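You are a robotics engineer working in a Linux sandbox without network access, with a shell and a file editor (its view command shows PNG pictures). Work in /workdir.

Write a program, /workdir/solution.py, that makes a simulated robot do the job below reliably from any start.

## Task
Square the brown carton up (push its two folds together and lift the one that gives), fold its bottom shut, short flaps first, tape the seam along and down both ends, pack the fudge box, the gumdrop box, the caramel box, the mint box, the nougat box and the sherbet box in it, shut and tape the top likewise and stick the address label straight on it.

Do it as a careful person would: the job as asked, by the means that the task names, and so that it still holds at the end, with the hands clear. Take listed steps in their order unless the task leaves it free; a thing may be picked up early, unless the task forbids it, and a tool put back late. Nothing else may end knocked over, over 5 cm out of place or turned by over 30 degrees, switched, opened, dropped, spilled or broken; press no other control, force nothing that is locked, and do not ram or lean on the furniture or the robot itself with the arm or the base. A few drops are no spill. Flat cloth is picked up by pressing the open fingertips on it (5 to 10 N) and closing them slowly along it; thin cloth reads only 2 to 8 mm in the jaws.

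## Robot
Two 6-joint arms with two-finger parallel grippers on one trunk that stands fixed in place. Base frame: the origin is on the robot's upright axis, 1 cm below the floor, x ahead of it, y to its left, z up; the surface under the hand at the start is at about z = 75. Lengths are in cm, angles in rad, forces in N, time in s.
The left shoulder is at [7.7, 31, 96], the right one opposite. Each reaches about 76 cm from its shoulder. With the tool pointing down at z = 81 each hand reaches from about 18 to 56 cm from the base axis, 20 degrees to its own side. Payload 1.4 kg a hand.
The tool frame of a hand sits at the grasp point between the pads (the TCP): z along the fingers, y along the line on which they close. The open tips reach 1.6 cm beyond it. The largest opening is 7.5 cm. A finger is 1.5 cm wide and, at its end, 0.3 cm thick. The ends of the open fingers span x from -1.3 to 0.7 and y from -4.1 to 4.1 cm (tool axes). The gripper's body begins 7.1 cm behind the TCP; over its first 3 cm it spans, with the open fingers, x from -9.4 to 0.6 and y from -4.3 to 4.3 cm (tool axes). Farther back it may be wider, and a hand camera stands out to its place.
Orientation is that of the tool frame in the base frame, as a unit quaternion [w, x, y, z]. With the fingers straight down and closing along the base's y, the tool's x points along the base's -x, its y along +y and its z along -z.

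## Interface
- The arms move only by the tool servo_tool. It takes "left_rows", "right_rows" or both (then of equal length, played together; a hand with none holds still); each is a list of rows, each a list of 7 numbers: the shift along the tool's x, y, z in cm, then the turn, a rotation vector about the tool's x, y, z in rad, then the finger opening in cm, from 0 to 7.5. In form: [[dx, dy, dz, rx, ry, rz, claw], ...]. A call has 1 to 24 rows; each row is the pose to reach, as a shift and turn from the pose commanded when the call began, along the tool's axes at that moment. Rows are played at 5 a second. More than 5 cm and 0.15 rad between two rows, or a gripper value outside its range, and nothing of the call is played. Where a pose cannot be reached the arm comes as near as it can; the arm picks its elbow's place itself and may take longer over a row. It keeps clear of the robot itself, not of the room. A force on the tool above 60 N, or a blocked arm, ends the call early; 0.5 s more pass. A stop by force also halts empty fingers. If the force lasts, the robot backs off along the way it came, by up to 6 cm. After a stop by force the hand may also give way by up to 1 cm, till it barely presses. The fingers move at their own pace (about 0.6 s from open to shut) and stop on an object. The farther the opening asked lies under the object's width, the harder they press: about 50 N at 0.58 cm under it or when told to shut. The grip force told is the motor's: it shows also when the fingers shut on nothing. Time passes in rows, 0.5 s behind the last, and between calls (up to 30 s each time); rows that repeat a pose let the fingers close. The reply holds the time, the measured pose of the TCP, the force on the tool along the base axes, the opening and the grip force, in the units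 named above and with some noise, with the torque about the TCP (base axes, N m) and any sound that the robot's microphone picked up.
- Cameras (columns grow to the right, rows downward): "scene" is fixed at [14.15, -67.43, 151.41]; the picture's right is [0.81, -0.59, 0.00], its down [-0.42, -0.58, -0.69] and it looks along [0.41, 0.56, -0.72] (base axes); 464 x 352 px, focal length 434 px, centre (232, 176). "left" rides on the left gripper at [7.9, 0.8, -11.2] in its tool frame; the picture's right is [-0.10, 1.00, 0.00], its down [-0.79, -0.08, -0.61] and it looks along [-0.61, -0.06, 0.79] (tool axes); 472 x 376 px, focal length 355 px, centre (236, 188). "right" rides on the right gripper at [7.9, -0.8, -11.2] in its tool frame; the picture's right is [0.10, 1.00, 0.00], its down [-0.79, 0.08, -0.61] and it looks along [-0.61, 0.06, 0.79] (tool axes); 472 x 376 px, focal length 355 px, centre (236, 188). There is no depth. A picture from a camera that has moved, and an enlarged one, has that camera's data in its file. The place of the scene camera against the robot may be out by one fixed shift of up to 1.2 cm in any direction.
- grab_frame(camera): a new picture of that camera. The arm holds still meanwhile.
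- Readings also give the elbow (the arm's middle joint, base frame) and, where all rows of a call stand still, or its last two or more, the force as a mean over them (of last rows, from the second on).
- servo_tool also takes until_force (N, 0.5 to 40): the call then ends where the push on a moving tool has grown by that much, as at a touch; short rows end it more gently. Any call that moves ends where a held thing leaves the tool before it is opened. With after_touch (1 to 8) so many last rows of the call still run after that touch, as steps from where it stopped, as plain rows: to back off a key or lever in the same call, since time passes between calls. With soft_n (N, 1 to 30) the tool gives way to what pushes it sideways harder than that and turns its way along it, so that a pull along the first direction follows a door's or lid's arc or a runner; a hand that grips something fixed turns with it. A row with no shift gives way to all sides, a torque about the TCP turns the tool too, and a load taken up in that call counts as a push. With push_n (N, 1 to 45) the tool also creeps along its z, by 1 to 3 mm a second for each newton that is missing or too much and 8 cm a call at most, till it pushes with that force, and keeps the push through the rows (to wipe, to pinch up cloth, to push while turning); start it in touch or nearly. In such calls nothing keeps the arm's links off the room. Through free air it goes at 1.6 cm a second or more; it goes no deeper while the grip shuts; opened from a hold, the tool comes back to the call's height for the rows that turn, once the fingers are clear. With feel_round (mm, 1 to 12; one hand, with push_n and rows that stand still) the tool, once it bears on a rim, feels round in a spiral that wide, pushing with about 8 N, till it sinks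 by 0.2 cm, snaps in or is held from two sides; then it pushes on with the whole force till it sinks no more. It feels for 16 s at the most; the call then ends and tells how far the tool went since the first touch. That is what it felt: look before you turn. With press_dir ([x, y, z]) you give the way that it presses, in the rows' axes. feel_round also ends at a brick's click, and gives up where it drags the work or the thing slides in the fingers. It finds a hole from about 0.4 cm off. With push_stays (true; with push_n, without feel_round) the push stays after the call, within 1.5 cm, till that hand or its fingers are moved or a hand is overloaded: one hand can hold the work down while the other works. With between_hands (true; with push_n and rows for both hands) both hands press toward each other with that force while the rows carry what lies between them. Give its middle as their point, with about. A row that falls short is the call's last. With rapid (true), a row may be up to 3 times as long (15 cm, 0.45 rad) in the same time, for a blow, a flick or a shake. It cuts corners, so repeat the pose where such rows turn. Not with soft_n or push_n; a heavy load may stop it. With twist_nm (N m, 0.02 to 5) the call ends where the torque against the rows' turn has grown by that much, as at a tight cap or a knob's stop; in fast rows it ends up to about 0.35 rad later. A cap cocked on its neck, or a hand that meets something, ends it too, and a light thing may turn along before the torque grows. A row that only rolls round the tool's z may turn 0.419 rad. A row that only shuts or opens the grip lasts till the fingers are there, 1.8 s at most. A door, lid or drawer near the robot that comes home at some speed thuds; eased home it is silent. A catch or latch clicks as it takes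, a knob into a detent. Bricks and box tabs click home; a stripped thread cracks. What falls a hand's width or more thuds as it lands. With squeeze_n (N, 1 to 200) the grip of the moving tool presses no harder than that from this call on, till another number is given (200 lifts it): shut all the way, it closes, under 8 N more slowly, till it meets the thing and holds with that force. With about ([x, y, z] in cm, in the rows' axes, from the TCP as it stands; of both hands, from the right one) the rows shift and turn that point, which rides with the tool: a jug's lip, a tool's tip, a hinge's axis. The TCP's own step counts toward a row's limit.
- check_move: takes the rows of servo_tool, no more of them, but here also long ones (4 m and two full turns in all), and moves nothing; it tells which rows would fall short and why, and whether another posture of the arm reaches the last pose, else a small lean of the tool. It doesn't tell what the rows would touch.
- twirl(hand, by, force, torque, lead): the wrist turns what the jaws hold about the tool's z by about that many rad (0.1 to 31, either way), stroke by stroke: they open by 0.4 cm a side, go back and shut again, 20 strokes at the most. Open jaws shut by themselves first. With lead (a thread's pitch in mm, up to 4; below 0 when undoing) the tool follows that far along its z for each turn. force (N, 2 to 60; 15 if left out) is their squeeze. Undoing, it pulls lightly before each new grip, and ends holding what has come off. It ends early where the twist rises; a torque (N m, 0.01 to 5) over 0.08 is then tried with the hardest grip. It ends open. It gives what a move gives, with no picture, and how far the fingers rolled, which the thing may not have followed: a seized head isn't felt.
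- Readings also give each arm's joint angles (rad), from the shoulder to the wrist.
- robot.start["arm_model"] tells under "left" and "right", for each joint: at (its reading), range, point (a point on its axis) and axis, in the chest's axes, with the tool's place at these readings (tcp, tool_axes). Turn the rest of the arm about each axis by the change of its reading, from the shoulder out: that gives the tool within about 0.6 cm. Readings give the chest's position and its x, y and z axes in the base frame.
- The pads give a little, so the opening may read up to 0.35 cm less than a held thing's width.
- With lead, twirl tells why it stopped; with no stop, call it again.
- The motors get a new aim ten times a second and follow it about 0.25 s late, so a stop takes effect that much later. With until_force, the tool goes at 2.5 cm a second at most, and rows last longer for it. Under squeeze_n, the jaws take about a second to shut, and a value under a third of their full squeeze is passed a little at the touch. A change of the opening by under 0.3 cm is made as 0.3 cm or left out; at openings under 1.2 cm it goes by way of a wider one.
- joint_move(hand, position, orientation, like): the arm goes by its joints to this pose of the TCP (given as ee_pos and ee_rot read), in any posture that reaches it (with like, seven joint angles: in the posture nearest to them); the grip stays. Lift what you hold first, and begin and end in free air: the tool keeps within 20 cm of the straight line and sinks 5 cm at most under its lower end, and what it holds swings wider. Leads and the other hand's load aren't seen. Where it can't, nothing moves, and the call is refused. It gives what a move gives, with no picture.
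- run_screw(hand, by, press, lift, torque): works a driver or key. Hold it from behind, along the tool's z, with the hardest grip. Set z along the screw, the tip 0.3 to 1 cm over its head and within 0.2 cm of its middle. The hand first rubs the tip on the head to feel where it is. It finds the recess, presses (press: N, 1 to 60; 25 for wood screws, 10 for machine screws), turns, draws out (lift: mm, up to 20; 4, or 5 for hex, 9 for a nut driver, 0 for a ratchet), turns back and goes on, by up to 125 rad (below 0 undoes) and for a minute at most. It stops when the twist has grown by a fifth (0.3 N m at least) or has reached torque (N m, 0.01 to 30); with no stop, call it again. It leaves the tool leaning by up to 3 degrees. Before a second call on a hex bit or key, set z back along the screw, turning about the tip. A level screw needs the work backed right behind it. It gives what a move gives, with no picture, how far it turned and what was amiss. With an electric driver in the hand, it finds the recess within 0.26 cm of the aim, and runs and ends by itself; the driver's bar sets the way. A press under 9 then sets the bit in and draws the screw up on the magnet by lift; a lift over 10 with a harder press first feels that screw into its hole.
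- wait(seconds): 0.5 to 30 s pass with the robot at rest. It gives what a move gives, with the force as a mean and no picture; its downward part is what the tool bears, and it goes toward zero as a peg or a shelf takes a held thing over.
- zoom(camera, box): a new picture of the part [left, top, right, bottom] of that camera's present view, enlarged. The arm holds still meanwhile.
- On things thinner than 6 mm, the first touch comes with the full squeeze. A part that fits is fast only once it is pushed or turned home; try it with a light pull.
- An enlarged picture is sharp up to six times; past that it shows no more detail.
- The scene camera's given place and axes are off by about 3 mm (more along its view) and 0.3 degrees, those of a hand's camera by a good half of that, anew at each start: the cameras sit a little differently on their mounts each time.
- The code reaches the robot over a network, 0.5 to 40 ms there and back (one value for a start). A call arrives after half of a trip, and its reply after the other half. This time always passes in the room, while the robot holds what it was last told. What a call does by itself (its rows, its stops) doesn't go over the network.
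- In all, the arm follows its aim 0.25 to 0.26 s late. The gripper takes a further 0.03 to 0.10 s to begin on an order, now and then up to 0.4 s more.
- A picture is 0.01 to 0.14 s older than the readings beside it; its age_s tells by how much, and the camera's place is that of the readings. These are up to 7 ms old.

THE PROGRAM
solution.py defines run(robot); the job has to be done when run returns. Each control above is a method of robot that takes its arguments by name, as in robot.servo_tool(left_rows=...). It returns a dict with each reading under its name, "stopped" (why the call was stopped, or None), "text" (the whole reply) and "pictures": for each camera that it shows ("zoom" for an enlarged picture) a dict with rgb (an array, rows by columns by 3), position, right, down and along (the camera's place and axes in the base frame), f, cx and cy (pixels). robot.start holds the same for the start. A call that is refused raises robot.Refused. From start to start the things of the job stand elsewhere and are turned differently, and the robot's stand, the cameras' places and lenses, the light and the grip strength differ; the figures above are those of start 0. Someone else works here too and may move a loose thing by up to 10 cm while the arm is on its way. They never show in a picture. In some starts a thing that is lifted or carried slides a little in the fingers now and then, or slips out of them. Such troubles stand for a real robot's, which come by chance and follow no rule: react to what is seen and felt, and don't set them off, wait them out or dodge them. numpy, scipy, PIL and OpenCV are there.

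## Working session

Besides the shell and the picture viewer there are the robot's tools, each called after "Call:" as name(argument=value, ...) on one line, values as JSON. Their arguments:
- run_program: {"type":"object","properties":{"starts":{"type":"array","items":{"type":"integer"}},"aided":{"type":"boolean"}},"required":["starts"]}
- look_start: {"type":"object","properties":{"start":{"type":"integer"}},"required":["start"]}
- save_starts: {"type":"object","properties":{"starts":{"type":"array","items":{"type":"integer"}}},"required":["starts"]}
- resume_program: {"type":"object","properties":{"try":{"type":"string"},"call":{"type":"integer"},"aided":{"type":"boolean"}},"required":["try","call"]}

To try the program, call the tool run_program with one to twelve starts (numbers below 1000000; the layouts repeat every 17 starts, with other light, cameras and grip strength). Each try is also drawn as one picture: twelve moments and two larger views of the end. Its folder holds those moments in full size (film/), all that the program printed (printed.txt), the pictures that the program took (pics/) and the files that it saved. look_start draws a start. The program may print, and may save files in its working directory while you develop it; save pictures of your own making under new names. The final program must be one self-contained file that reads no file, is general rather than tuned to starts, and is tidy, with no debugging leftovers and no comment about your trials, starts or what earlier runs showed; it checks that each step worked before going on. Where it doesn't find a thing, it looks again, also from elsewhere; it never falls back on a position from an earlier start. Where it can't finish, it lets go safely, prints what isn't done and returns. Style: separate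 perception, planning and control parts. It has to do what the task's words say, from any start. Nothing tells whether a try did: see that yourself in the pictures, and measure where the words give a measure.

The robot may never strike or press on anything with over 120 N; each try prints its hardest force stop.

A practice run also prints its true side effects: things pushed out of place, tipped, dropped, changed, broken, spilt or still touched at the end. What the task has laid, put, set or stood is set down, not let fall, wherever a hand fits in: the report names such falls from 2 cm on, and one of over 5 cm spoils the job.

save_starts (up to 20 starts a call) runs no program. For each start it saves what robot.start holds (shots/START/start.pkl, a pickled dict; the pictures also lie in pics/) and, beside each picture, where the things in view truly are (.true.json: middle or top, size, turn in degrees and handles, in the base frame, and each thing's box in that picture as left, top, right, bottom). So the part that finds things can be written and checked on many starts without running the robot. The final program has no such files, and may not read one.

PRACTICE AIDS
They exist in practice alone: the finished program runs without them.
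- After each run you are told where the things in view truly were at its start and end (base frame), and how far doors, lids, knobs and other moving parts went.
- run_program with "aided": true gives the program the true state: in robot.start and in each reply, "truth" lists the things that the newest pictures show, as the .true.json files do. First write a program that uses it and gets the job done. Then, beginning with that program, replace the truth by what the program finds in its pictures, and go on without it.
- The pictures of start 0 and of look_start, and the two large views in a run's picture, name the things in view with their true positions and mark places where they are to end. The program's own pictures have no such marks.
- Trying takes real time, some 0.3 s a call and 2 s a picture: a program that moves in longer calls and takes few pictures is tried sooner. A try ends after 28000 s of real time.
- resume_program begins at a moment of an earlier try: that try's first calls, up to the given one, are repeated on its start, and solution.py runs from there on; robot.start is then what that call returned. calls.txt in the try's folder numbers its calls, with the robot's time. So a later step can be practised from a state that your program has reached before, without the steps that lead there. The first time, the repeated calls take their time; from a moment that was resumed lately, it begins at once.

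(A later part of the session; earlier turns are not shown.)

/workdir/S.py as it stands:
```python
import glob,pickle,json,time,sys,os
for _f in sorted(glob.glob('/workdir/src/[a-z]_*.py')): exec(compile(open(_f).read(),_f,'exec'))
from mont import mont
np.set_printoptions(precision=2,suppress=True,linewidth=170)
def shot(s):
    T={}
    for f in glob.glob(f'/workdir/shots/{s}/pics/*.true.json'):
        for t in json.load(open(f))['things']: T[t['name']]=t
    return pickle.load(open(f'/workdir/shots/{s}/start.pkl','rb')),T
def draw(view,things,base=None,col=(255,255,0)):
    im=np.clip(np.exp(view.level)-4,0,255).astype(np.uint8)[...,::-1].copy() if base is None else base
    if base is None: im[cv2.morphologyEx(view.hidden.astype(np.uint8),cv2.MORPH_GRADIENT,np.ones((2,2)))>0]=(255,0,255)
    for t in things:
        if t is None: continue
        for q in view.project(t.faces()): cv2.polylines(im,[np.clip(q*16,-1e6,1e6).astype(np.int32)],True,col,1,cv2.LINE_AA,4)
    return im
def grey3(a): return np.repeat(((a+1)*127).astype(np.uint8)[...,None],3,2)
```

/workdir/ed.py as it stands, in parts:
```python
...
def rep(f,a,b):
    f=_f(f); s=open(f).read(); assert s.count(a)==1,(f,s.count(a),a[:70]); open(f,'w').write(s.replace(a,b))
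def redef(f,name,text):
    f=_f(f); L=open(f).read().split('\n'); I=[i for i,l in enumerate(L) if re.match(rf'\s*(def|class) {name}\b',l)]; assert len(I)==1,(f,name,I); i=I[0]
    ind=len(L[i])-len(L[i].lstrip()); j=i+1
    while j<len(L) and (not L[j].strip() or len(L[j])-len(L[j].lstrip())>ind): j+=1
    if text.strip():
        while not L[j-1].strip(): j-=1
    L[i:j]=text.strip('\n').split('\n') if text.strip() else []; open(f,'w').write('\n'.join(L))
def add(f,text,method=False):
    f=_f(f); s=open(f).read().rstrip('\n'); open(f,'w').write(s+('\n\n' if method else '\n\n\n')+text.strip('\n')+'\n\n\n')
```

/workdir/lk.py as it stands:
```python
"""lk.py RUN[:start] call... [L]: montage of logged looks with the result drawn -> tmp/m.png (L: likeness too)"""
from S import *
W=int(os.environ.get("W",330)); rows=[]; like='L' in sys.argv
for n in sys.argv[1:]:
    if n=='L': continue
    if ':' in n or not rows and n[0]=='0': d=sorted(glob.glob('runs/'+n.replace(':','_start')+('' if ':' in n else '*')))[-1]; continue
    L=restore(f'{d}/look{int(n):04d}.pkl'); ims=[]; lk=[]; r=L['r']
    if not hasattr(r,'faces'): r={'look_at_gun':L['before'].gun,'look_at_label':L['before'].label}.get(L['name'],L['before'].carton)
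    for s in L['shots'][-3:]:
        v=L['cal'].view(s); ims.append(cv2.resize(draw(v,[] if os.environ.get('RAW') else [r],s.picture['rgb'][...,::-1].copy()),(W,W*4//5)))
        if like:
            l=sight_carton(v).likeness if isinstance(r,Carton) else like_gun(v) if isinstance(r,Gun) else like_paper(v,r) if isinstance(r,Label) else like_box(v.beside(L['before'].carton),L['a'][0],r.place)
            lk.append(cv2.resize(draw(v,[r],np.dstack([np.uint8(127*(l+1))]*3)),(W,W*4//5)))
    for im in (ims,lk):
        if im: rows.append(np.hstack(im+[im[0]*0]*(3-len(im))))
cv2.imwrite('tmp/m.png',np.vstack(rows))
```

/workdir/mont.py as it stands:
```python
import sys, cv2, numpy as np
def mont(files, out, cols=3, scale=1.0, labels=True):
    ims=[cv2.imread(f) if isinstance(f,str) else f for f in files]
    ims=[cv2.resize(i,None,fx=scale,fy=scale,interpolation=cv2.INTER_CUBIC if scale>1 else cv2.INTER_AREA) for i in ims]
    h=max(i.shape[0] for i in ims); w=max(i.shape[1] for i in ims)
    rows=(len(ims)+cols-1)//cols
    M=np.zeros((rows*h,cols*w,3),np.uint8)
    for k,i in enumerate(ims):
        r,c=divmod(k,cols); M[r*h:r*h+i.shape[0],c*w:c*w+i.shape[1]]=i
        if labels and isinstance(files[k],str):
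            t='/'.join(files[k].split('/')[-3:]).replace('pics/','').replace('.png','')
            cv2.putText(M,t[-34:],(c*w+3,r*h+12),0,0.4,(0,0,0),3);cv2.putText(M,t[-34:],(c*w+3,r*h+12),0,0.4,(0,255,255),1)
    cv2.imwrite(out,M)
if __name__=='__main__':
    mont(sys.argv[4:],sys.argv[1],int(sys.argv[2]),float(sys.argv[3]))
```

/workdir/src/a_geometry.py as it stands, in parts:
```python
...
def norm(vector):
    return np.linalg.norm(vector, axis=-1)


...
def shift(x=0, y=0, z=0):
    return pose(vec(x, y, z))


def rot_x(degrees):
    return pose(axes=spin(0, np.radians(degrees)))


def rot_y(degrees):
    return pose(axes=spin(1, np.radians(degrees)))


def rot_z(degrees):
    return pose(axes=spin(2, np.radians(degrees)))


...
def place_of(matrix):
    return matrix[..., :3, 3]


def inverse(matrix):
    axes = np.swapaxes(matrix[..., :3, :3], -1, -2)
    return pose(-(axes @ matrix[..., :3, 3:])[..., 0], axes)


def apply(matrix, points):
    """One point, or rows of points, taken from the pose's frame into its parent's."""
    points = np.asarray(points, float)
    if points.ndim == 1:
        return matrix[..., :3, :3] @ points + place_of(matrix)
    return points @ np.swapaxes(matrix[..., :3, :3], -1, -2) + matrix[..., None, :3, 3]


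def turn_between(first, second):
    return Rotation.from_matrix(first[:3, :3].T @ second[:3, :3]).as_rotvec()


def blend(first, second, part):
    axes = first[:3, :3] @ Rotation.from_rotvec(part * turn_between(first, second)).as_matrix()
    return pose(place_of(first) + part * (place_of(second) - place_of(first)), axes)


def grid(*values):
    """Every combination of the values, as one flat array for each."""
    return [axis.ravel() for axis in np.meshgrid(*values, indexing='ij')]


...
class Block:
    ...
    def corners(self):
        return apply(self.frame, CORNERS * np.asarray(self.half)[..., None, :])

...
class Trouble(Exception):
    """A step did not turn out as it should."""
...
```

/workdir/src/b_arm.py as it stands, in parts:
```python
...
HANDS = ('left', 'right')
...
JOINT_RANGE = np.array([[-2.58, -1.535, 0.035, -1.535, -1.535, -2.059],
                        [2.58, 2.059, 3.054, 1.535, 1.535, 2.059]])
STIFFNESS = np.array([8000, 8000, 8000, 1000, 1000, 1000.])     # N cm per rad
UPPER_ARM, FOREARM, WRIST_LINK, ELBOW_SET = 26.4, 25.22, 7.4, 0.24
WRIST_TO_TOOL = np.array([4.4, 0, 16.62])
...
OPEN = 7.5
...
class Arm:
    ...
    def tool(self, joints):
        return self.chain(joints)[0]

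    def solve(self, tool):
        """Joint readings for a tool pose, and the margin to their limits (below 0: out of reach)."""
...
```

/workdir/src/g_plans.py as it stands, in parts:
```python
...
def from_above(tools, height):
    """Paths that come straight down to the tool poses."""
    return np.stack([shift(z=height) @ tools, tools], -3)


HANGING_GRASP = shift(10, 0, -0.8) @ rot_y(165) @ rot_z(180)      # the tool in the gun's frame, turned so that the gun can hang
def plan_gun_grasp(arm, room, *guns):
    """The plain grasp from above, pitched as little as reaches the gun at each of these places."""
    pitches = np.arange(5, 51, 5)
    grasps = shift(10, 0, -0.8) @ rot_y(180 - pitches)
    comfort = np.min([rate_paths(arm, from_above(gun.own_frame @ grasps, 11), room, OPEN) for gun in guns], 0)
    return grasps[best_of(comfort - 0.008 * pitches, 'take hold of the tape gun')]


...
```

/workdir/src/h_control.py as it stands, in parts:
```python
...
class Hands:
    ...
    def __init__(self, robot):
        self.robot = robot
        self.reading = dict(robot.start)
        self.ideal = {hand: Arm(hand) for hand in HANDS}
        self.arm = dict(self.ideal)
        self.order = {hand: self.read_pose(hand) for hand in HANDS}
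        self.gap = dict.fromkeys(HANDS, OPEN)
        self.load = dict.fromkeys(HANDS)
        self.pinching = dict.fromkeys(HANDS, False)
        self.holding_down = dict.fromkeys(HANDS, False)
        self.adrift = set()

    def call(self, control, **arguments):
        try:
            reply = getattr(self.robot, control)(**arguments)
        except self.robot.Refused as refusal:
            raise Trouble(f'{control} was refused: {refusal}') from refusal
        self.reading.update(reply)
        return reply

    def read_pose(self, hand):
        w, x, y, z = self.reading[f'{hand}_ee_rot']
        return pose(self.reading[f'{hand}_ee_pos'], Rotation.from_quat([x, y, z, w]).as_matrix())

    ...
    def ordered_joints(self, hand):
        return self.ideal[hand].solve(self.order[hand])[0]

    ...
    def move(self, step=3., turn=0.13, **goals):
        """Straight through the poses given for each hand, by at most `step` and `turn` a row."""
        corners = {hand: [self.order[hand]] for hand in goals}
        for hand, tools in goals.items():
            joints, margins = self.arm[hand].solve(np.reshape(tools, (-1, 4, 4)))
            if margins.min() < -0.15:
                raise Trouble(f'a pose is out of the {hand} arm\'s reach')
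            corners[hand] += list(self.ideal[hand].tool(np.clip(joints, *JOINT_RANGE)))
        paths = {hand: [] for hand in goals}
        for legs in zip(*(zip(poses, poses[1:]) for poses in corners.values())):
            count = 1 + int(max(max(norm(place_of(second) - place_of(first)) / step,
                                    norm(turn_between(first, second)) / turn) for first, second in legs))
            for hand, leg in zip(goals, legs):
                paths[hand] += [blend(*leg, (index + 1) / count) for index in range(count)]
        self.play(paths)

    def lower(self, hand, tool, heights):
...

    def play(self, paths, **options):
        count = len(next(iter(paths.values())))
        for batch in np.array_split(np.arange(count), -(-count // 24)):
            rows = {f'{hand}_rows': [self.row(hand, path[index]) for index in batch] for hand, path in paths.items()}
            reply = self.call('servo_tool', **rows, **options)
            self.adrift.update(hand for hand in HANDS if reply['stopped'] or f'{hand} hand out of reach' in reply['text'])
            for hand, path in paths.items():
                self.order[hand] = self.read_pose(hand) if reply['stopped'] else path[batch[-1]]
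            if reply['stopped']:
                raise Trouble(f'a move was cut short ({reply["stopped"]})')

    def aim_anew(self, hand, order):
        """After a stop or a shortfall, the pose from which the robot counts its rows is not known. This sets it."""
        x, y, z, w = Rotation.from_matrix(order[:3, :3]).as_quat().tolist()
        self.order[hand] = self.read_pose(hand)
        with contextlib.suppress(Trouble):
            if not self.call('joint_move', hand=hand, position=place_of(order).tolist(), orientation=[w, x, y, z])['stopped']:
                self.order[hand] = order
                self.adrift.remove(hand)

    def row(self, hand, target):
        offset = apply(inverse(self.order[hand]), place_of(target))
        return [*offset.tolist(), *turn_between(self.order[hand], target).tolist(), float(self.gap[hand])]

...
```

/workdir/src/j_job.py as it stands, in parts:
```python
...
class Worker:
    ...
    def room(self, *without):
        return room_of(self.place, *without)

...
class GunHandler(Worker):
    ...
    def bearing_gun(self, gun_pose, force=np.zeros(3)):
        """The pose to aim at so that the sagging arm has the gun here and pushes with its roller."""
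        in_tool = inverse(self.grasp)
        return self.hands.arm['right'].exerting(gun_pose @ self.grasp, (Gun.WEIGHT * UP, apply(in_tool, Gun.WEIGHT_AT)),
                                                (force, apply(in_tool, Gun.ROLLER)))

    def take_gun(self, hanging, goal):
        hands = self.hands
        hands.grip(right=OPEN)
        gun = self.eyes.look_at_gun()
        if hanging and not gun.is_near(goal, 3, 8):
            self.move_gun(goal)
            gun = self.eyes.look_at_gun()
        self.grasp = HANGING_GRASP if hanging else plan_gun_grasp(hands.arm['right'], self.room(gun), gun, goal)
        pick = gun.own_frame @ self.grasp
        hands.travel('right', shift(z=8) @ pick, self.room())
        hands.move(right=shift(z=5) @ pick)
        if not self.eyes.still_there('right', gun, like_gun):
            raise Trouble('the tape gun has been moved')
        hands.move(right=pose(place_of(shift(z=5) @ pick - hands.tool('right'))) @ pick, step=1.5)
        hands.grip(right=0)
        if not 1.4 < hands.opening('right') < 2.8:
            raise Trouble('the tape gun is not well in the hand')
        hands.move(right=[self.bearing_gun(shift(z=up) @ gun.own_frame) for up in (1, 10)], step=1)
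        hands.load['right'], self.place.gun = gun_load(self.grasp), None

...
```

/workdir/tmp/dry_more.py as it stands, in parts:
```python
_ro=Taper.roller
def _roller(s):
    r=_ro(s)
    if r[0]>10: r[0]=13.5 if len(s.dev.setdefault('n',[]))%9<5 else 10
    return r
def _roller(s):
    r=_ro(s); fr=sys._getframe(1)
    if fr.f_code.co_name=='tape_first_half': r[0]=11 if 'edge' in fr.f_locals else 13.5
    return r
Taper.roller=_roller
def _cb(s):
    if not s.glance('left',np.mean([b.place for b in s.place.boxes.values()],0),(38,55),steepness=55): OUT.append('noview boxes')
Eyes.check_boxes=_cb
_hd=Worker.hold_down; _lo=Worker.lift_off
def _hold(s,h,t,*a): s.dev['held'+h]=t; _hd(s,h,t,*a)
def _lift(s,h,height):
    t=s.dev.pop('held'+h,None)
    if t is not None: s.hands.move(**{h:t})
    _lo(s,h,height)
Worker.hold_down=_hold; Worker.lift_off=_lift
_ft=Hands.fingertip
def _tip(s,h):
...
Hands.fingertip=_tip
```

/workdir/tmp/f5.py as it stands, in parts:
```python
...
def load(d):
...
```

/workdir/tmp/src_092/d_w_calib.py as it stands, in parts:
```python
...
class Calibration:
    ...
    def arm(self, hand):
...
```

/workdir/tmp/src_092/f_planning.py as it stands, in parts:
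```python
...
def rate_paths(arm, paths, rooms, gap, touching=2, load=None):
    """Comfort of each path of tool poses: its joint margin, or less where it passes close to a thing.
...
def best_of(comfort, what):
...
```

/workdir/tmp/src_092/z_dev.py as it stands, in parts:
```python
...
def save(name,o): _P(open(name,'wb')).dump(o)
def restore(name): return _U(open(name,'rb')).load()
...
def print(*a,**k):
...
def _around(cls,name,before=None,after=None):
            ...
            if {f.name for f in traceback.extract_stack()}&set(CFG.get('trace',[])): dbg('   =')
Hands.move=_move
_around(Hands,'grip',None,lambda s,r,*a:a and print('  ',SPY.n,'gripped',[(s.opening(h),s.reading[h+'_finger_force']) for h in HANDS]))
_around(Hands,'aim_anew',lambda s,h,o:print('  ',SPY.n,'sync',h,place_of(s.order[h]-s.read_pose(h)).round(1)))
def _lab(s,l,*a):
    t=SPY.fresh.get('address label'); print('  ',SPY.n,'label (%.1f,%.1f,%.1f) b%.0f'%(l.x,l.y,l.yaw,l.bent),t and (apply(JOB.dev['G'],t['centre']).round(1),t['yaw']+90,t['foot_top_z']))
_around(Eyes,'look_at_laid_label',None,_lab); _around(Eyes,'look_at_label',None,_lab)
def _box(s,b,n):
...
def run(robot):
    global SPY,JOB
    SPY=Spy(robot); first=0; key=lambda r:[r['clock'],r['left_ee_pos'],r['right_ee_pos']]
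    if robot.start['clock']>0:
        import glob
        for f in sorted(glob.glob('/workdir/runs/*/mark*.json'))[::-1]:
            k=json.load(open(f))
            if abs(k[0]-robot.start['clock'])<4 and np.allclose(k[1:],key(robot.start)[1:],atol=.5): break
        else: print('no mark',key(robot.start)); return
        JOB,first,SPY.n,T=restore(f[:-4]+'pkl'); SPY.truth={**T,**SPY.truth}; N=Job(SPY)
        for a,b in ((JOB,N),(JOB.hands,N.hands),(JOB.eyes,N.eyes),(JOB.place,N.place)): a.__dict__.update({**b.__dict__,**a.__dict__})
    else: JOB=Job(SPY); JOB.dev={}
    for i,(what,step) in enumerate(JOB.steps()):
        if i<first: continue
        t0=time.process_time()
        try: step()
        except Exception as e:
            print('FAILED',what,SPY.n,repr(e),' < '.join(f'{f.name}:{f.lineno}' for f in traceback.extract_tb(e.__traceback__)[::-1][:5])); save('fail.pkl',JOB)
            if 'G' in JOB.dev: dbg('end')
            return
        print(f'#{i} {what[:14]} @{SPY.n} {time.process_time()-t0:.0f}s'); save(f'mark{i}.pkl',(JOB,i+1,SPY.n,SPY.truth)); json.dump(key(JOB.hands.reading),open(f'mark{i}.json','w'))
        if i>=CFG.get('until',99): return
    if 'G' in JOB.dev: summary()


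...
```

```bash
cd /workdir && cp -r src tmp/src_093 && sed -n 1,30p src/a_geometry.py && ./show blend turn_between fold_touch fold_clasp fold_straddle plan_fold_pitch && grep -n "order\b\|order\[" src/*.py dry.py tmp/dry_more.py fake.py dryr.py | grep -v h_control | cut -c1-160
```

```text
"""Erect a carton, tape its bottom, pack six boxes, tape its top and label it.

Parts: geometry, models (arms and things), perception, planning, control, and the job's steps.
Lengths are in cm and forces in N. Joint angles are in rad, all other angles in degrees.
"""
import collections
import contextlib
import itertools
from dataclasses import dataclass, field, replace

import cv2
import numpy as np
from scipy.spatial.distance import cdist
from scipy.spatial.transform import Rotation

# =============================================================================================
# Geometry. Poses are 4x4 matrices; most helpers also take stacks of their arguments.
# =============================================================================================

X, Y, UP = np.eye(3)


def sin(degrees):
    return np.sin(np.radians(degrees))


def cos(degrees):
    return np.cos(np.radians(degrees))


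# a_geometry.py
def blend(first, second, part):
    axes = first[:3, :3] @ Rotation.from_rotvec(part * turn_between(first, second)).as_matrix()
    return pose(place_of(first) + part * (place_of(second) - place_of(first)), axes)
# a_geometry.py
def turn_between(first, second):
    return Rotation.from_matrix(first[:3, :3].T @ second[:3, :3]).as_rotvec()
# g_plans.py
def fold_touch(carton, hand, pitch, corner=0., up=0., out=0.):
    """A fingertip at the lying carton's left fold, or at its right one as that swings up to `corner`."""
    half = (carton.length + carton.width * cos(carton.corner)) / 2
    along = -half - CARD - out if hand == 'left' else carton.length - half + carton.width * cos(corner) + 2 * CARD + out
    height = up + (hand == 'right') * carton.width * sin(corner)
    lean = np.maximum(28, 0.75 * (corner - 40)) if hand == 'left' else 15 + np.clip(0.1 * (corner - 20), 0, 7)
    return fingertip_at(carton.point(along, 0, height), carton.frame @ rot_y(-lean) @ rot_z(90) @ rot_y(180 - pitch))
# g_plans.py
def fold_clasp(carton, hand, pitch, up=0., out=0.):
    """The open hand with its outer finger's pad at a fold of the flat carton, and the other finger above it."""
    side = SIDE[hand]
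    outer = carton.frame @ shift(side * ((carton.length + carton.width) / 2 + CARD + out), 0, up) @ rot_y(side * 20)
    return outer @ shift(-side * OPEN / 2) @ rot_z(90) @ rot_y(180 - pitch) @ pose(-FINGERTIP)
# g_plans.py
def fold_straddle(carton, pitch, corner, up, gap, out=0.):
    """The open fingers astride the raised right fold, with the inner one's tip over the upper wall.

    At the straddling gap the outer one's tip is at the right wall.
    """
    lean, slope = 38, np.clip(corner, 52, 104)
    fold = carton.length / 2 + carton.width * (cos(corner) - cos(carton.corner) / 2) + CARD
    along = fold - (STRADDLE_GAP * sin(lean) - up) * cos(slope) / sin(slope) - STRADDLE_GAP * cos(lean)
    inner = carton.frame @ shift(along + out, 0, carton.width * sin(corner) + 2 * CARD + up)
    return inner @ rot_y(lean - 20 * ramp(corner, 104, 136)) @ shift(gap / 2) @ rot_z(90) @ rot_y(180 - pitch) @ pose(-FINGERTIP)
# g_plans.py
def plan_fold_pitch(arm, poses, room, gap, liked=15):
    """The forward pitch at which a hand keeps its fold within reach; `poses` gives its poses for a pitch."""
    pitches = np.arange(-25, 51, 5)
    comfort = rate_paths(arm, np.stack(poses(pitches), 1), room, gap)
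    return pitches[best_of(comfort - 0.003 * np.abs(pitches - liked), 'reach the carton\'s fold')]
src/c_things.py:141:# In the order of packing: the usual size, the hue of the box and that of the band on it.
src/d_vision.py:116:        slopes = [cv2.Sobel(view.level, cv2.CV_32F, *order, scale=1 / 8) for order in ((1, 0), (0, 1))]
src/d_vision.py:139:        """Rays along the border of what looks like the thing, where nothing hides it."""
src/d_vision.py:142:        border = (inside > cv2.erode(inside, np.ones((3, 3)))) & (cv2.erode(self.likeness, np.ones((5, 5))) < -0.4)
src/d_vision.py:143:        pixels = np.argwhere(border & ~self.view.hidden)[:, ::-1]
src/d_vision.py:145:        slope = np.stack([self.view.sample(cv2.Sobel(smooth, cv2.CV_32F, *order, scale=1 / 8), pixels)
src/d_vision.py:146:                          for order in ((1, 0), (0, 1))], -1)
src/e_find.py:22:    order = 1 + np.argsort(-stats[1:, cv2.CC_STAT_AREA])
src/e_find.py:23:    return [np.argwhere(labels == label)[:, ::-1] for label in order[:8] if stats[label, cv2.CC_STAT_AREA] >= least]
src/f_planning.py:113:    """One posture from each set, all as unlike as can be, in an order that is short to travel."""
src/z_dev.py:47:    print('  ',SPY.n,tag,*[f"| {k[0]} tip {F(apply(inverse(JOB.place.carton.frame),h.fingertip(k)))} lag {F((apply(h.order[k],FINGERTIP)-apply(h
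src/z_dev.py:114:_around(Hands,'aim_anew',lambda s,h,o:print('  ',SPY.n,'sync',h,place_of(s.order[h]-s.read_pose(h)).round(1)))
fake.py:10:        s.T=dict(hands.order); s.r.update({k:v for k,v in hands.reading.items() if k.startswith(HANDS)})
```

```bash
cd /workdir && cat runs/084_start9/log.txt | cut -c1-230 | head -40; ./show plan_gun_grasp plan_gun_rest gun_load Gun
```

```text
#0 look over the  @61 26s
   74 . take_gun:10 | r tip 45.4 14.7 7.3 lag -0.1 -0.3 -1.0 F -1 -0 0 g7.5
   76 . take_gun:13 | r tip 45.4 14.5 1.3 lag -0.1 -0.3 -1.0 F 0 2 1 g7.5
   [78] stopped in row 14 (right hand): the held thing left the tool; the commanded pose is now the measured one
   78 . take_gun:17 | r tip 45.5 16.0 11.3 lag 0.0 0.0 0.0 F -1 -1 0 g0.0
Trying again: a move was cut short (stopped in row 14 (right hand): the held thing left the tool; the commanded pose is now the measured one)
   79 . let_go:6 | l tip -62.6 -57.9 30.4 lag 0.0 0.0 0.0 F 0 -0 1 g0.0
   80 . draw_back:4 | l tip -60.9 -56.6 35.5 lag 0.1 0.1 0.5 F 1 -0 -3 g0.0
   81 . let_go:6 | r tip 45.5 16.0 11.3 lag -0.0 0.0 0.0 F 0 -0 -0 g0.0
   82 . draw_back:4 | r tip 46.8 12.6 15.3 lag 0.1 0.1 0.8 F -5 -3 -1 g0.0
   83 sync right [ 0.1 -0.1  0.5]
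Trying again: there is no way to take hold of the tape gun
   90 . let_go:6 | l tip -61.0 -56.6 35.5 lag 0.0 0.0 -0.0 F 0 -1 1 g0.0
   91 . draw_back:4 | l tip -59.6 -55.4 39.9 lag 0.2 0.0 0.4 F 1 0 -3 g0.0
   92 . let_go:6 | r tip 33.1 2.9 22.0 lag -0.0 0.0 0.0 F -0 -0 -0 g7.5
   93 . draw_back:4 | r tip 32.7 1.3 26.8 lag 0.1 -0.1 0.9 F -2 -2 -3 g7.5
Trying again: there is no way to take hold of the tape gun
   99 . let_go:6 | l tip -59.7 -55.4 39.9 lag 0.1 -0.0 -0.0 F 0 -1 1 g0.0
   100 . draw_back:4 | l tip -59.7 -55.3 40.2 lag 0.2 0.0 0.4 F 0 -0 -2 g0.0
   101 . let_go:6 | r tip 33.1 15.4 18.3 lag -0.1 -0.1 -0.1 F 0 4 1 g7.5
   102 . draw_back:4 | r tip 31.5 14.5 24.8 lag -0.0 0.0 -0.8 F -1 -5 -2 g7.5
Trying again: there is no way to take hold of the tape gun
   103 . let_go:6 | l tip -59.8 -55.3 40.2 lag 0.1 -0.0 -0.0 F 1 -1 2 g0.0
   104 . draw_back:4 | l tip -59.9 -55.2 40.5 lag 0.2 -0.0 0.5 F 1 -1 -2 g0.0
   105 . let_go:6 | r tip 31.6 14.6 24.8 lag -0.1 -0.0 -0.0 F 0 1 1 g7.5
   106 . draw_back:4 | r tip 31.0 14.9 28.4 lag -0.2 -0.8 -0.9 F -1 -5 -2 g7.5
Trying again: there is no way to take hold of the tape gun
   112 . let_go:6 | l tip -60.0 -55.1 40.3 lag 0.1 -0.0 0.2 F -1 -0 3 g0.0
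   113 . draw_back:4 | l tip -60.3 -55.0 40.7 lag 0.2 -0.0 0.5 F 0 -0 2 g0.0
   114 . let_go:6 | r tip 34.7 5.8 16.8 lag 0.1 0.1 0.1 F -0 0 1 g7.5
   115 . draw_back:4 | r tip 33.1 5.0 21.3 lag -0.1 0.1 1.2 F 0 -0 -1 g7.5
Trying again: there is no way to take hold of the tape gun
   121 . let_go:6 | l tip -60.4 -55.0 40.6 lag 0.1 -0.0 0.1 F -1 -1 1 g0.0
   122 . draw_back:4 | l tip -60.7 -54.9 41.0 lag 0.1 -0.0 0.4 F 2 1 -3 g0.0
   123 . let_go:6 | r tip 28.7 14.6 17.9 lag 0.0 -0.0 -0.1 F 1 2 0 g7.5
   124 . draw_back:4 | r tip 26.8 16.1 24.4 lag -0.0 -1.6 -0.9 F 0 -3 -1 g7.5
Trying again: there is no way to take hold of the tape gun
   130 . let_go:6 | l tip -60.8 -54.9 40.8 lag 0.1 0.0 0.3 F 1 -1 2 g0.0
   131 . draw_back:4 | l tip -60.9 -54.8 41.1 lag 0.1 -0.0 0.5 F 1 -2 1 g0.0
   132 . let_go:6 | r tip 34.8 6.0 16.9 lag 0.0 0.0 0.1 F 0 -2 -1 g7.5
# g_plans.py
def plan_gun_grasp(arm, room, *guns):
    """The plain grasp from above, pitched as little as reaches the gun at each of these places."""
    pitches = np.arange(5, 51, 5)
    grasps = shift(10, 0, -0.8) @ rot_y(180 - pitches)
    comfort = np.min([rate_paths(arm, from_above(gun.own_frame @ grasps, 11), room, OPEN) for gun in guns], 0)
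    return grasps[best_of(comfort - 0.008 * pitches, 'take hold of the tape gun')]
# g_plans.py
def plan_gun_rest(arm, place, spot):
    """Where the gun can lie out of the way, turned so that either grasp reaches it."""
    x, y, yaw = grid(np.arange(12, 42, 2), np.arange(-76, -44, 2), np.arange(0, 80, 6))
    guns = replace(place.gun, x=x, y=y, yaw=yaw)
    room = room_of(place, place.gun)
    comfort = np.minimum(*(rate_paths(arm, from_above(guns.own_frame @ grasp, 11), room, OPEN)
                           for grasp in (HANGING_GRASP, plan_gun_grasp(arm, room, place.gun))))
    ground = np.concatenate([guns.patch((0, 13), (-1, 1)), guns.patch((14, 31), (-4.5, 7.5))], 1)
    merit = (comfort + 0.1 * np.minimum(place.inside_edges(guns.patch((11, 27), (-2, 5))).min(1), 5)
             + 0.1 * np.minimum(distance_to(place.things(place.gun), ground).min(1), 4)
             + 0.015 * np.minimum(norm(ground - spot.point(14, 0, 0)).min(1), 22)
             - 0.004 * norm(guns.point(15, 0, 0) - place.gun.point(15, 0, 0)))
    return guns.moved_to(guns.frame[best_of(merit, 'lay the tape gun down within reach')])
# g_plans.py
def gun_load(grasp):
    return np.c_[apply(inverse(grasp), Gun.BALLS[:, :3]), Gun.BALLS[:, 3]]
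# c_things.py
class Gun(Thing):
    """The tape gun on its side. Its own frame is at the handle's end, in the middle of the tape's width."""
    HALF_WIDTH = 2.9
    ROLLER, ROLLER_RADIUS = np.array([29.45, -3.3, 0]), 1.25
    ROLL = np.array([19.2, 2.5, 0])
    WEIGHT, WEIGHT_AT = 4.3, np.array([18.5, 1, 0])
    BALLS = np.array([[1, 0, 0, 1.7], [4, 0, 0, 1.7], [7, 0, 0, 1.7], [21.6, 2.5, 0, 3.4], [16.8, 2.5, 0, 3.4],
                      [19.2, 4.9, 0, 3.4], [19.2, 0, 0, 3.4], [25, -1.5, 0, 3], [28.6, -2, 0, 2.7]])

    own_frame = property(lambda self: self.frame @ shift(z=self.HALF_WIDTH))

    def blocks(self):
        return [Block(self.own_frame @ shift(6.2, 0, -0.7), vec(6.2, 1.1, 1.9)),
                Block(self.own_frame @ shift(19.2, 2.3), vec(5.3, 5.5, 2.9)),
                Block(self.own_frame @ shift(27.5, -1.5), vec(3.2, 3.1, 2.9))]

    def faces(self):
        """The red parts: the handle and the hub of the roll."""
        hub = self.own_frame[..., None, :, :] @ pose(self.ROLL + 2.5 * UP) @ rot_z(np.arange(0, 180, 30))
        return np.concatenate([self.blocks()[0].faces(), apply(hub, rectangle(7.4, 2))], -3)
```

```bash
cd /workdir && export PYTHONPATH=$PYTHONPATH:. OMP_NUM_THREADS=1; ls runs/084_start9 | head -30; python - <<'E'
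from S import *
import glob
for f in sorted(glob.glob('runs/084_start9/look*.pkl'))[:5]:
    L=restore(f); t=L['truth'].get('red tape gun')
    print(f,L['name'],L['r'] and (round(L['r'].x,1),round(L['r'].y,1),round(L['r'].yaw)), t and (t['centre'],t['yaw'],t.get('tilt'),t.get('handles')))
E
W=460 python lk.py 084:9 $(ls runs/084_start9/look*.pkl | sed -n '2,3p' | sed 's/.*look0*//; s/.pkl//')
```

```text
calls.txt
dbg0169.png
fail.pkl
film
film.png
log.txt
look0066.pkl
look0072.pkl
look0089.pkl
look0098.pkl
look0111.pkl
look0120.pkl
look0129.pkl
look0142.pkl
look0151.pkl
look0160.pkl
mark0.json
mark0.pkl
pics
printed.txt
solution.py
runs/084_start9/look0066.pkl look_at_gun (np.float64(46.8), np.float64(-65.7), 19) ([60.1, -59.9, 76.3], 16.0, 0, [[51.6, -64.2, 76.3]])
runs/084_start9/look0072.pkl look_at_gun (np.float64(46.9), np.float64(-66.2), 20) ([60.1, -59.9, 76.3], 16.0, 0, [[51.6, -64.2, 76.3]])
runs/084_start9/look0089.pkl look_at_gun (np.float64(47.3), np.float64(-69.5), 28) ([59.6, -61.3, 76.3], 26.0, 0, [[51.9, -67.0, 76.3]])
runs/084_start9/look0098.pkl look_at_gun (np.float64(47.6), np.float64(-69.9), 29) ([59.6, -61.3, 76.3], 26.0, 0, [[51.9, -67.0, 76.3]])
runs/084_start9/look0111.pkl look_at_gun (np.float64(47.9), np.float64(-69.7), 30) ([59.6, -61.3, 76.3], 26.0, 0, [[51.9, -67.0, 76.3]])
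```

View /workdir/tmp/m.png

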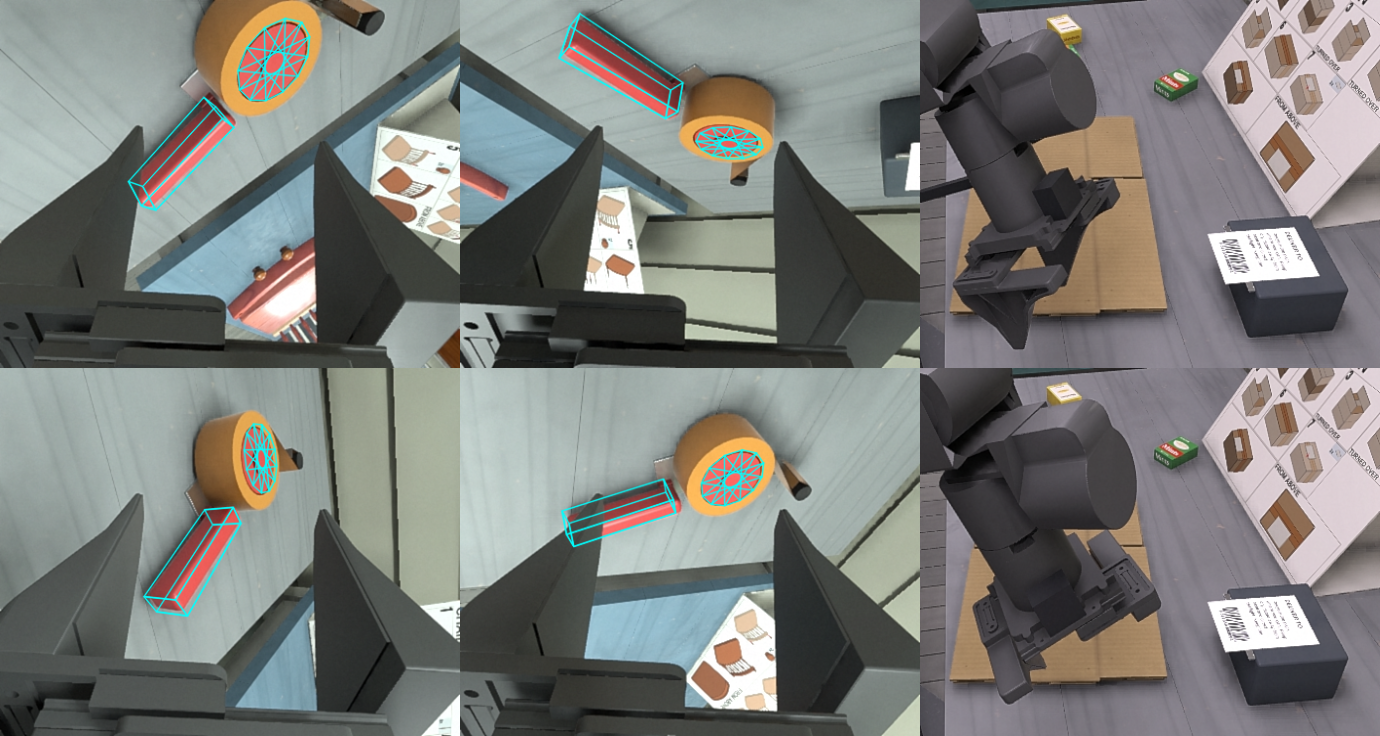

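```bash
cd /workdir && export PYTHONPATH=$PYTHONPATH:. OMP_NUM_THREADS=1 OPENBLAS_NUM_THREADS=1; cat tmp/r2.py | head -30; ./show rate_paths best_of from_above Thing; cat > tmp/g9.py <<'E'
from S import *
J=restore('runs/084_start9/fail.pkl'); arm=J.hands.arm['right']; gun=J.place.gun; room=J.room(gun)
pitches=np.arange(5,66,10)
for g in (J.gun_home,gun):
  print(g.x,g.y,g.yaw)
  for gx in (10,7):
    for skew in (0,-15,-30):
      for roll in (0,15,-15):
        grasps=shift(gx,0,-.8)@rot_z(skew)@rot_x(roll)@rot_y(180-pitches)
        print(gx,skew,roll,rate_paths(arm,from_above(g.own_frame@grasps,11),room,OPEN).round(2))
E
python tmp/g9.py
```

```text
from tmp.g2 import *
import S
def places(L=range(17)):
    for n in L:
        M=[m for m in sorted(glob.glob('/workdir/runs/*/mark0.pkl')) if int(m.split('start')[1].split('/')[0])%17==n and m.split('/')[3]>'074']
        if M: yield n,restore(M[-1])[0]
if __name__=='__main__':
  for n,J in places([0,2,6,9,11,14]):
    P=J.place; spot=plan_work_spot(J.hands.arm,P,False); c=replace(spot,N=90,F=90,L=90,R=90); goal=plan_rolling_spot(P,spot); P.boxes={}
    room=room_of(P,P.carton,P.gun); out=[]
    first, last = c.frame @ shift(y=c.width / 2 + CARD), goal.frame @ shift(y=-c.top / 2)
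    stages = [(0, 0, 0), (10, 0, 0), (10, 1, 0), *((tilt, 1, 0) for tilt in (28, 44, 60, 75, 90))]
    for hand in HANDS:
      s=SIDE[hand]
      for cap in (0,60,90):
        lean,pitch,azi,flip=grid([25,32,40,48],np.arange(-60,91,10),np.arange(0,91,15),[0,180])
        A=rot_x(azi)@rot_y(s*lean)@shift(-s*OPEN/2)@rot_z(90)@rot_y(180-pitch)@rot_z(flip)@pose(-FINGERTIP)
        paths=[];rooms=[]
        for tilt,part,lift in stages:
            m=blend(first,last,part)@rot_x(-tilt)@inverse(first)
            paths.append(m@c.frame@shift(s*c.end,-5.5,15.5)@rot_x(max(0,tilt-cap))@A)
            rooms.append(room.plus(Block(m@b.frame,b.half) for b in c.blocks()))
        cf=rate_paths(J.hands.arm[hand],np.stack(paths,1),rooms,OPEN,4); i=cf.argmax()
        out.append(f'{hand[0]}{cap}:{cf.max():.2f}/{np.isfinite(cf).sum()} {lean[i]},{pitch[i]},{azi[i]},{flip[i]} |')
    print(n,f(spot),f(goal),*out)
# f_planning.py
def rate_paths(arm, paths, rooms, gap, touching=2, load=None):
    """Comfort of each path of tool poses: its joint margin, or less where it passes close to a thing.

    `rooms` is one room, or one for each pose. The last `touching` balls of the fingers may touch.
    """
    joints, margins = arm.solve(paths)
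    comfort = np.minimum(margins.min(-1), 0.35)
    comfort[np.abs(np.diff(joints, axis=-2, prepend=joints[:, :1])).max((-1, -2)) > 2] = -1
    for index in range(paths.shape[1]):
        room = rooms[index] if isinstance(rooms, list) else rooms
        alive = comfort > 0
        if not alive.any():
            break
        clearances = room.clearances(*arm.balls(joints[alive, index], gap, load))[:, :-touching or None]
        comfort[alive] = np.minimum(comfort[alive], 0.15 + 0.2 * clearances.min(-1))
    return np.where(comfort > 0, comfort, -np.inf)
# f_planning.py
def best_of(comfort, what):
    if not np.isfinite(comfort).any():
        raise NoWay(f'there is no way to {what}')
    return int(np.argmax(comfort))
# g_plans.py
def from_above(tools, height):
    """Paths that come straight down to the tool poses."""
    return np.stack([shift(z=height) @ tools, tools], -3)
# c_things.py
class Thing:
    """Something on the table. While it is being looked for, its fields may be arrays of guesses."""
    x: float
    y: float
    table: float
    yaw: float
    scale: float = 1.

    frame = property(lambda self: shift(self.x, self.y, self.table) @ rot_z(self.yaw))
    place = property(lambda self: vec(self.x, self.y, self.table))

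    def point(self, along, across, up):
        return self.place + (self.frame[..., :3, :3] @ vec(along, across, up)[..., None])[..., 0]

    def way(self, along, across, up):
        return self.point(along, across, up) - self.place

    def moved_to(self, frame):
        return replace(self, x=frame[0, 3], y=frame[1, 3], yaw=bearing(frame[:3, 0]))

    def is_near(self, other, distance, angle):
        return norm(self.place - other.place) < distance and abs(self.yaw - other.yaw) < angle

    def patch(self, along, across, step=3.):
        """Points just over the table that cover a rectangle, given by its limits in this thing's frame."""
        spans = [np.linspace(*limits, int(np.ptp(limits) / step) + 2) for limits in (along, across)]
        return apply(self.frame, vec(*grid(*spans), 1.5))
46.765079046134616 -65.747166324755 19.195633728092318
10 0 0 [-inf -inf -inf -inf 0.14 0.11 -inf]
10 0 15 [-inf -inf -inf -inf -inf -inf -inf]
10 0 -15 [-inf -inf 0.17 0.25 0.26 0.11 -inf]
10 -15 0 [-inf -inf -inf 0.11 0.35 0.11 -inf]
10 -15 15 [-inf -inf -inf -inf 0.07 0.11 -inf]
10 -15 -15 [-inf -inf 0.17 0.25 0.26 0.11 -inf]
10 -30 0 [-inf -inf -inf 0.25 0.35 0.11 -inf]
10 -30 15 [-inf -inf -inf 0.01 0.26 0.11 -inf]
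10 -30 -15 [-inf -inf 0.11 0.25 0.26 0.11 -inf]
7 0 0 [-inf -inf -inf 0.03 0.26 0.11 -inf]
7 0 15 [-inf -inf -inf -inf -inf 0.03 -inf]
7 0 -15 [-inf 0.09 0.24 0.25 0.26 0.11 -inf]
7 -15 0 [-inf -inf -inf 0.25 0.35 0.11 -inf]
7 -15 15 [-inf -inf -inf -inf 0.18 0.11 -inf]
7 -15 -15 [-inf 0.02 0.24 0.25 0.26 0.11 -inf]
7 -30 0 [-inf -inf 0.02 0.35 0.35 0.11 -inf]
7 -30 15 [-inf -inf -inf 0.13 0.26 0.11 -inf]
7 -30 -15 [-inf -inf 0.24 0.25 0.26 0.11 -inf]
47.69699822265305 -70.1542414931217 30.022362620138537
10 0 0 [-inf -inf -inf -inf -inf -inf -inf]
10 0 15 [-inf -inf -inf -inf -inf -inf -inf]
10 0 -15 [-inf -inf -inf 0.1  0.22 0.11 -inf]
10 -15 0 [-inf -inf -inf -inf 0.03 0.11 -inf]
10 -15 15 [-inf -inf -inf -inf -inf -inf -inf]
10 -15 -15 [-inf -inf 0.01 0.25 0.26 0.11 -inf]
10 -30 0 [-inf -inf -inf -inf 0.31 0.11 -inf]
10 -30 15 [-inf -inf -inf -inf -inf 0.11 -inf]
10 -30 -15 [-inf -inf 0.   0.25 0.26 0.11 -inf]
7 0 0 [-inf -inf -inf -inf -inf -inf -inf]
7 0 15 [-inf -inf -inf -inf -inf -inf -inf]
7 0 -15 [-inf -inf 0.05 0.18 0.26 0.11 -inf]
7 -15 0 [-inf -inf -inf -inf 0.09 0.11 -inf]
7 -15 15 [-inf -inf -inf -inf -inf -inf -inf]
7 -15 -15 [-inf -inf 0.12 0.25 0.26 0.11 -inf]
7 -30 0 [-inf -inf -inf 0.05 0.35 0.11 -inf]
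7 -30 15 [-inf -inf -inf -inf 0.01 0.11 -inf]
7 -30 -15 [-inf -inf 0.12 0.25 0.26 0.11 -inf]
```

```bash
cd /workdir && export PYTHONPATH=$PYTHONPATH:. OMP_NUM_THREADS=1 OPENBLAS_NUM_THREADS=1; cat fake.py | cut -c1-200; python - <<'E'
from ed import *
redef('g_','plan_gun_grasp','''def plan_gun_grasp(arm, room, gun, *goals):
    """The plain grasp from above, pitched as little as reaches the gun and its goals, and the pose that takes it.

    If need be the hand comes askew, and the closing fingers turn the gun.
    """
    pitch, skew = grid(np.arange(5, 51, 5), np.arange(-30, 31, 10))
    grasps = shift(10, 0, -0.8) @ rot_y(180 - pitch)
    picks = gun.own_frame @ shift(10) @ rot_z(skew) @ shift(-10) @ grasps
    comfort = np.min([rate_paths(arm, from_above(tools, 11), room, OPEN)
                      for tools in (picks, *(goal.own_frame @ grasps for goal in goals))], 0)
    index = best_of(comfort - 0.008 * pitch - 0.03 * np.abs(skew), 'take hold of the tape gun')
    return grasps[index], picks[index]
''')
rep('g_','plan_gun_grasp(arm, room, place.gun))))','plan_gun_grasp(arm, room, place.gun)[0])))')
rep('j_','''        self.grasp = HANGING_GRASP if hanging else plan_gun_grasp(hands.arm['right'], self.room(gun), gun, goal)
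        pick = gun.own_frame @ self.grasp
''','''        self.grasp, pick = ((HANGING_GRASP, gun.own_frame @ HANGING_GRASP) if hanging
                            else plan_gun_grasp(hands.arm['right'], self.room(gun), gun, goal))
''')
rep('j_','''self.bearing_gun(shift(z=up) @ gun.own_frame) for up in (1, 10)]''','''self.bearing_gun(shift(z=up) @ pick @ inverse(self.grasp)) for up in (1, 10)]''')
rep('b_','''UPPER_ARM, FOREARM''','''FRICTION = np.radians([0.24, 0.1, 0.55, 0.45, 0.37, 0.36])      # how far a moving joint trails its aim,
LOAD_FRICTION = np.radians([0, 0.015, 0, 0, 0, 0])              # and how much more for each cm of reach
UPPER_ARM, FOREARM''') if False else None
s=open('src/b_arm.py').read()
s=s.replace('''UPPER_ARM, FOREARM, WRIST_LINK, ELBOW_SET =''','''FRICTION = np.radians([0.24, 0.1, 0.55, 0.45, 0.37, 0.36])      # how far a moving joint trails its aim
LOAD_FRICTION = np.radians([0, 0.015, 0, 0, 0, 0])              # and how much more for each cm of reach
UPPER_ARM, FOREARM, WRIST_LINK, ELBOW_SET =''')
s=s.rstrip('\n')+'''

    def leading(self, tools, sense):
        """Aims that lead the poses by what the joints trail. `sense` tells which way each last moved; gives that anew."""
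        joints, senses = self.solve(tools)[0], [sense]
        for change in np.diff(joints, axis=0):
            senses.append(np.clip(senses[-1] + change / 0.007, -1, 1))
        reach = norm(place_of(tools - self.base)[:, :2])
        ahead = joints + senses * (FRICTION + np.outer(reach, LOAD_FRICTION))
        return self.tool(np.clip(ahead, *JOINT_RANGE)), senses[-1]

'''
open('src/b_arm.py','w').write(s)
add('a_','''def in_steps(paths, step, turn):
    """Cut paths that are played together into steps of at most this length and turn; their first poses are left out."""
    steps = {name: [] for name in paths}
    for legs in zip(*(zip(poses, poses[1:]) for poses in paths.values())):
        count = 1 + int(max(max(norm(place_of(second - first)) / step, norm(turn_between(first, second)) / turn)
                            for first, second in legs))
        for name, leg in zip(paths, legs):
            steps[name] += [blend(*leg, (index + 1) / count) for index in range(count)]
    return steps
''')
rep('h_','''        paths = {hand: [] for hand in goals}
        for legs in zip(*(zip(poses, poses[1:]) for poses in corners.values())):
            count = 1 + int(max(max(norm(place_of(second) - place_of(first)) / step,
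                                    norm(turn_between(first, second)) / turn) for first, second in legs))
            for hand, leg in zip(goals, legs):
                paths[hand] += [blend(*leg, (index + 1) / count) for index in range(count)]
        self.play(paths)
''','''        self.play(in_steps(corners, step, turn))
''')
redef('h_','play','''    def play(self, paths, **options):
        aims = {}
        for hand, path in paths.items():
            aims[hand], self.sense[hand] = self.ideal[hand].leading(np.array([self.order[hand], *path]), self.sense[hand])
            aims[hand][0], self.order[hand] = self.sent[hand], path[-1]
        aims = in_steps(aims, 4.95, 0.148)
        count = len(next(iter(aims.values())))
        for batch in np.array_split(np.arange(count), -(-count // 24)):
            self.send({hand: [poses[index] for index in batch] for hand, poses in aims.items()}, **options)

    def send(self, aims, **options):
        reply = self.call('servo_tool', **options, **{f'{hand}_rows': [self.row(hand, aim) for aim in aims[hand]] for hand in aims})
        self.adrift.update(hand for hand in HANDS if reply['stopped'] or f'{hand} hand out of reach' in reply['text'])
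        self.sent.update({hand: aims[hand][-1] for hand in aims})
        if reply['stopped']:
            for hand in aims:
                self.count_from(hand, self.read_pose(hand))
            raise Trouble(f'a move was cut short ({reply["stopped"]})')

    def count_from(self, hand, order):
        self.order[hand], self.sent[hand], self.sense[hand] = order, order, np.zeros(6)
''')
redef('h_','aim_anew','''    def aim_anew(self, hand, order):
        """After a stop or a shortfall, the pose from which the robot counts its rows is not known. This sets it."""
        x, y, z, w = Rotation.from_matrix(order[:3, :3]).as_quat().tolist()
        self.count_from(hand, self.read_pose(hand))
        with contextlib.suppress(Trouble):
            if not self.call('joint_move', hand=hand, position=place_of(order).tolist(), orientation=[w, x, y, z])['stopped']:
                self.count_from(hand, order)
                self.adrift.remove(hand)
''')
redef('h_','row','''    def row(self, hand, aim):
        offset = apply(inverse(self.sent[hand]), place_of(aim))
        return [*offset.round(4).tolist(), *turn_between(self.sent[hand], aim).round(6).tolist(), float(self.gap[hand])]
''')
rep('h_','''        self.gap = dict.fromkeys(HANDS, OPEN)
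''','''        self.sent = dict(self.order)
        self.sense = dict.fromkeys(HANDS, np.zeros(6))
        self.gap = dict.fromkeys(HANDS, OPEN)
''')
rep('z_','''Hands.move=_move
''','''Hands.move=_move
PLAYS=[]
def _travelled(s,r,h,*a):
    if s.load[h] is None: PLAYS.append((h,s.ordered_joints(h),s.ideal[h].solve(s.sent[h])[0],s.joints(h))); save('plays.pkl',PLAYS)
_around(Hands,'travel',None,_travelled)
''')
rep('z_','''        for a,b in ((JOB,N)''','''        JOB.hands.__dict__.setdefault('sent',dict(JOB.hands.order))
        for a,b in ((JOB,N)''')
E
grep -n "\-0\.5\|-0\.3\|-0\.7" src/j_job.py src/g_plans.py | cut -c1-170
```

```text
"""kinematic stand-in robot"""
from S import *
class Fake:
    class Refused(Exception): pass
    def __init__(s,n):
        s.start,T=shot(n); s.start['truth']=list(T.values()); s.r=dict(s.start); s.T={}; s.t=0
        for h in HANDS:
            w,x,y,z=s.r[h+'_ee_rot']; s.T[h]=pose(s.r[h+'_ee_pos'],Rotation.from_quat([x,y,z,w]).as_matrix())
    def jump(s,hands):
        s.T=dict(hands.order); s.r.update({k:v for k,v in hands.reading.items() if k.startswith(HANDS)})
    def __getattr__(s,n):
        def f(**k):
            for h in HANDS:
                if h+'_rows' in k:
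                    A=np.array(k[h+'_rows']); assert 1<=len(A)<=24; P=[np.eye(4)]+[pose(a[:3],Rotation.from_rotvec(a[3:6]).as_matrix()) for a in A]
                    for a,b in zip(P,P[1:]): assert norm(a[:3,3]-b[:3,3])<=5 and norm(turn_between(a,b))<=.15
                    T=s.T[h]=s.T[h]@P[-1]; s.r[h+'_ee_pos']=T[:3,3].tolist(); x,y,z,w=Rotation.from_matrix(T[:3,:3]).as_quat(); s.r[h+'_ee_rot']=[w,x,y,z]; s.r[h+'_finger_gap']=A[-1,6]; s.r[h+'_finger
            s.r['pictures']={**s.start['pictures'],'zoom':s.start['pictures']['scene']}; s.r['text']=''; s.r['stopped']=None; return dict(s.r)
        return f
if __name__=='__main__':
    m={'__name__':'__main__'}; exec(open('/workdir/solution.py').read(),m); os.chdir('/workdir/tmp/dry')
    for n in sys.argv[1:]: t=time.time(); m['run'](Fake(int(n))); print(n,round(time.time()-t,1))
src/j_job.py:172:        ease = {**rate_hands(arms, box, place, self.room_round(box)), 'nudge': -0.32}
src/j_job.py:321:        tools = {'left': fold_touch(carton, 'left', pitches['left'], corner, -0.5),
src/j_job.py:322:                 'right': fold_touch(carton, 'right', pitches['right'], corner, -0.5 - 2.5 * ramp(corner, 25, 90))}
src/j_job.py:336:        stations = [(carton, 4, 1.5), (carton, -0.3, 1.5), *((way, -0.3) for way in ways), (goal, 0, 1.5), (goal, 4, 1.5)]
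src/j_job.py:361:        hands.move(**{hand: fold_touch(carton, hand, pitches[hand], corner, -0.5, 1.5) for hand in HANDS}, step=1.2)
src/j_job.py:392:        hands.move(left=[fold_touch(carton, 'left', pitch, 104, up, 0.3) for up in (1, -0.7)], step=1.2)
src/j_job.py:686:        self.trim[2] = -0.7 * np.clip(self.roller()[2] + TAB, -1.5, 1.5)
src/j_job.py:689:        self.roll((wall, 1 - TAB, FIRST_DIP, -5.5, -1), (wall, -0.5, FIRST_DIP, -5.5, -1))
src/j_job.py:691:        self.roll((wall, -0.5, FIRST_DIP, -2.5, -1), (wall, radius, FIRST_DIP, -2.5, -1))
src/j_job.py:698:        self.roll((along, radius, FIRST_DIP, -0.7, self.PRESS))
src/g_plans.py:302:    return boxes.frame, -0.3 * sin(turn) ** 2 - 0.01 * np.hypot(x - 6, y - 30)
src/g_plans.py:327:        ground = np.vstack([stage.patch(*np.outer(box.size[:2], (-0.5, 0.5))) for stage, _ in stages[1:]])
src/g_plans.py:345:    points = [apply(frame, [0, -0.35, 6.6]) + states[0].way(0, across, 0) for frame in frames]
src/g_plans.py:347:                       states[0].way(-0.5 * SIDE[hand], 0, -1))
```

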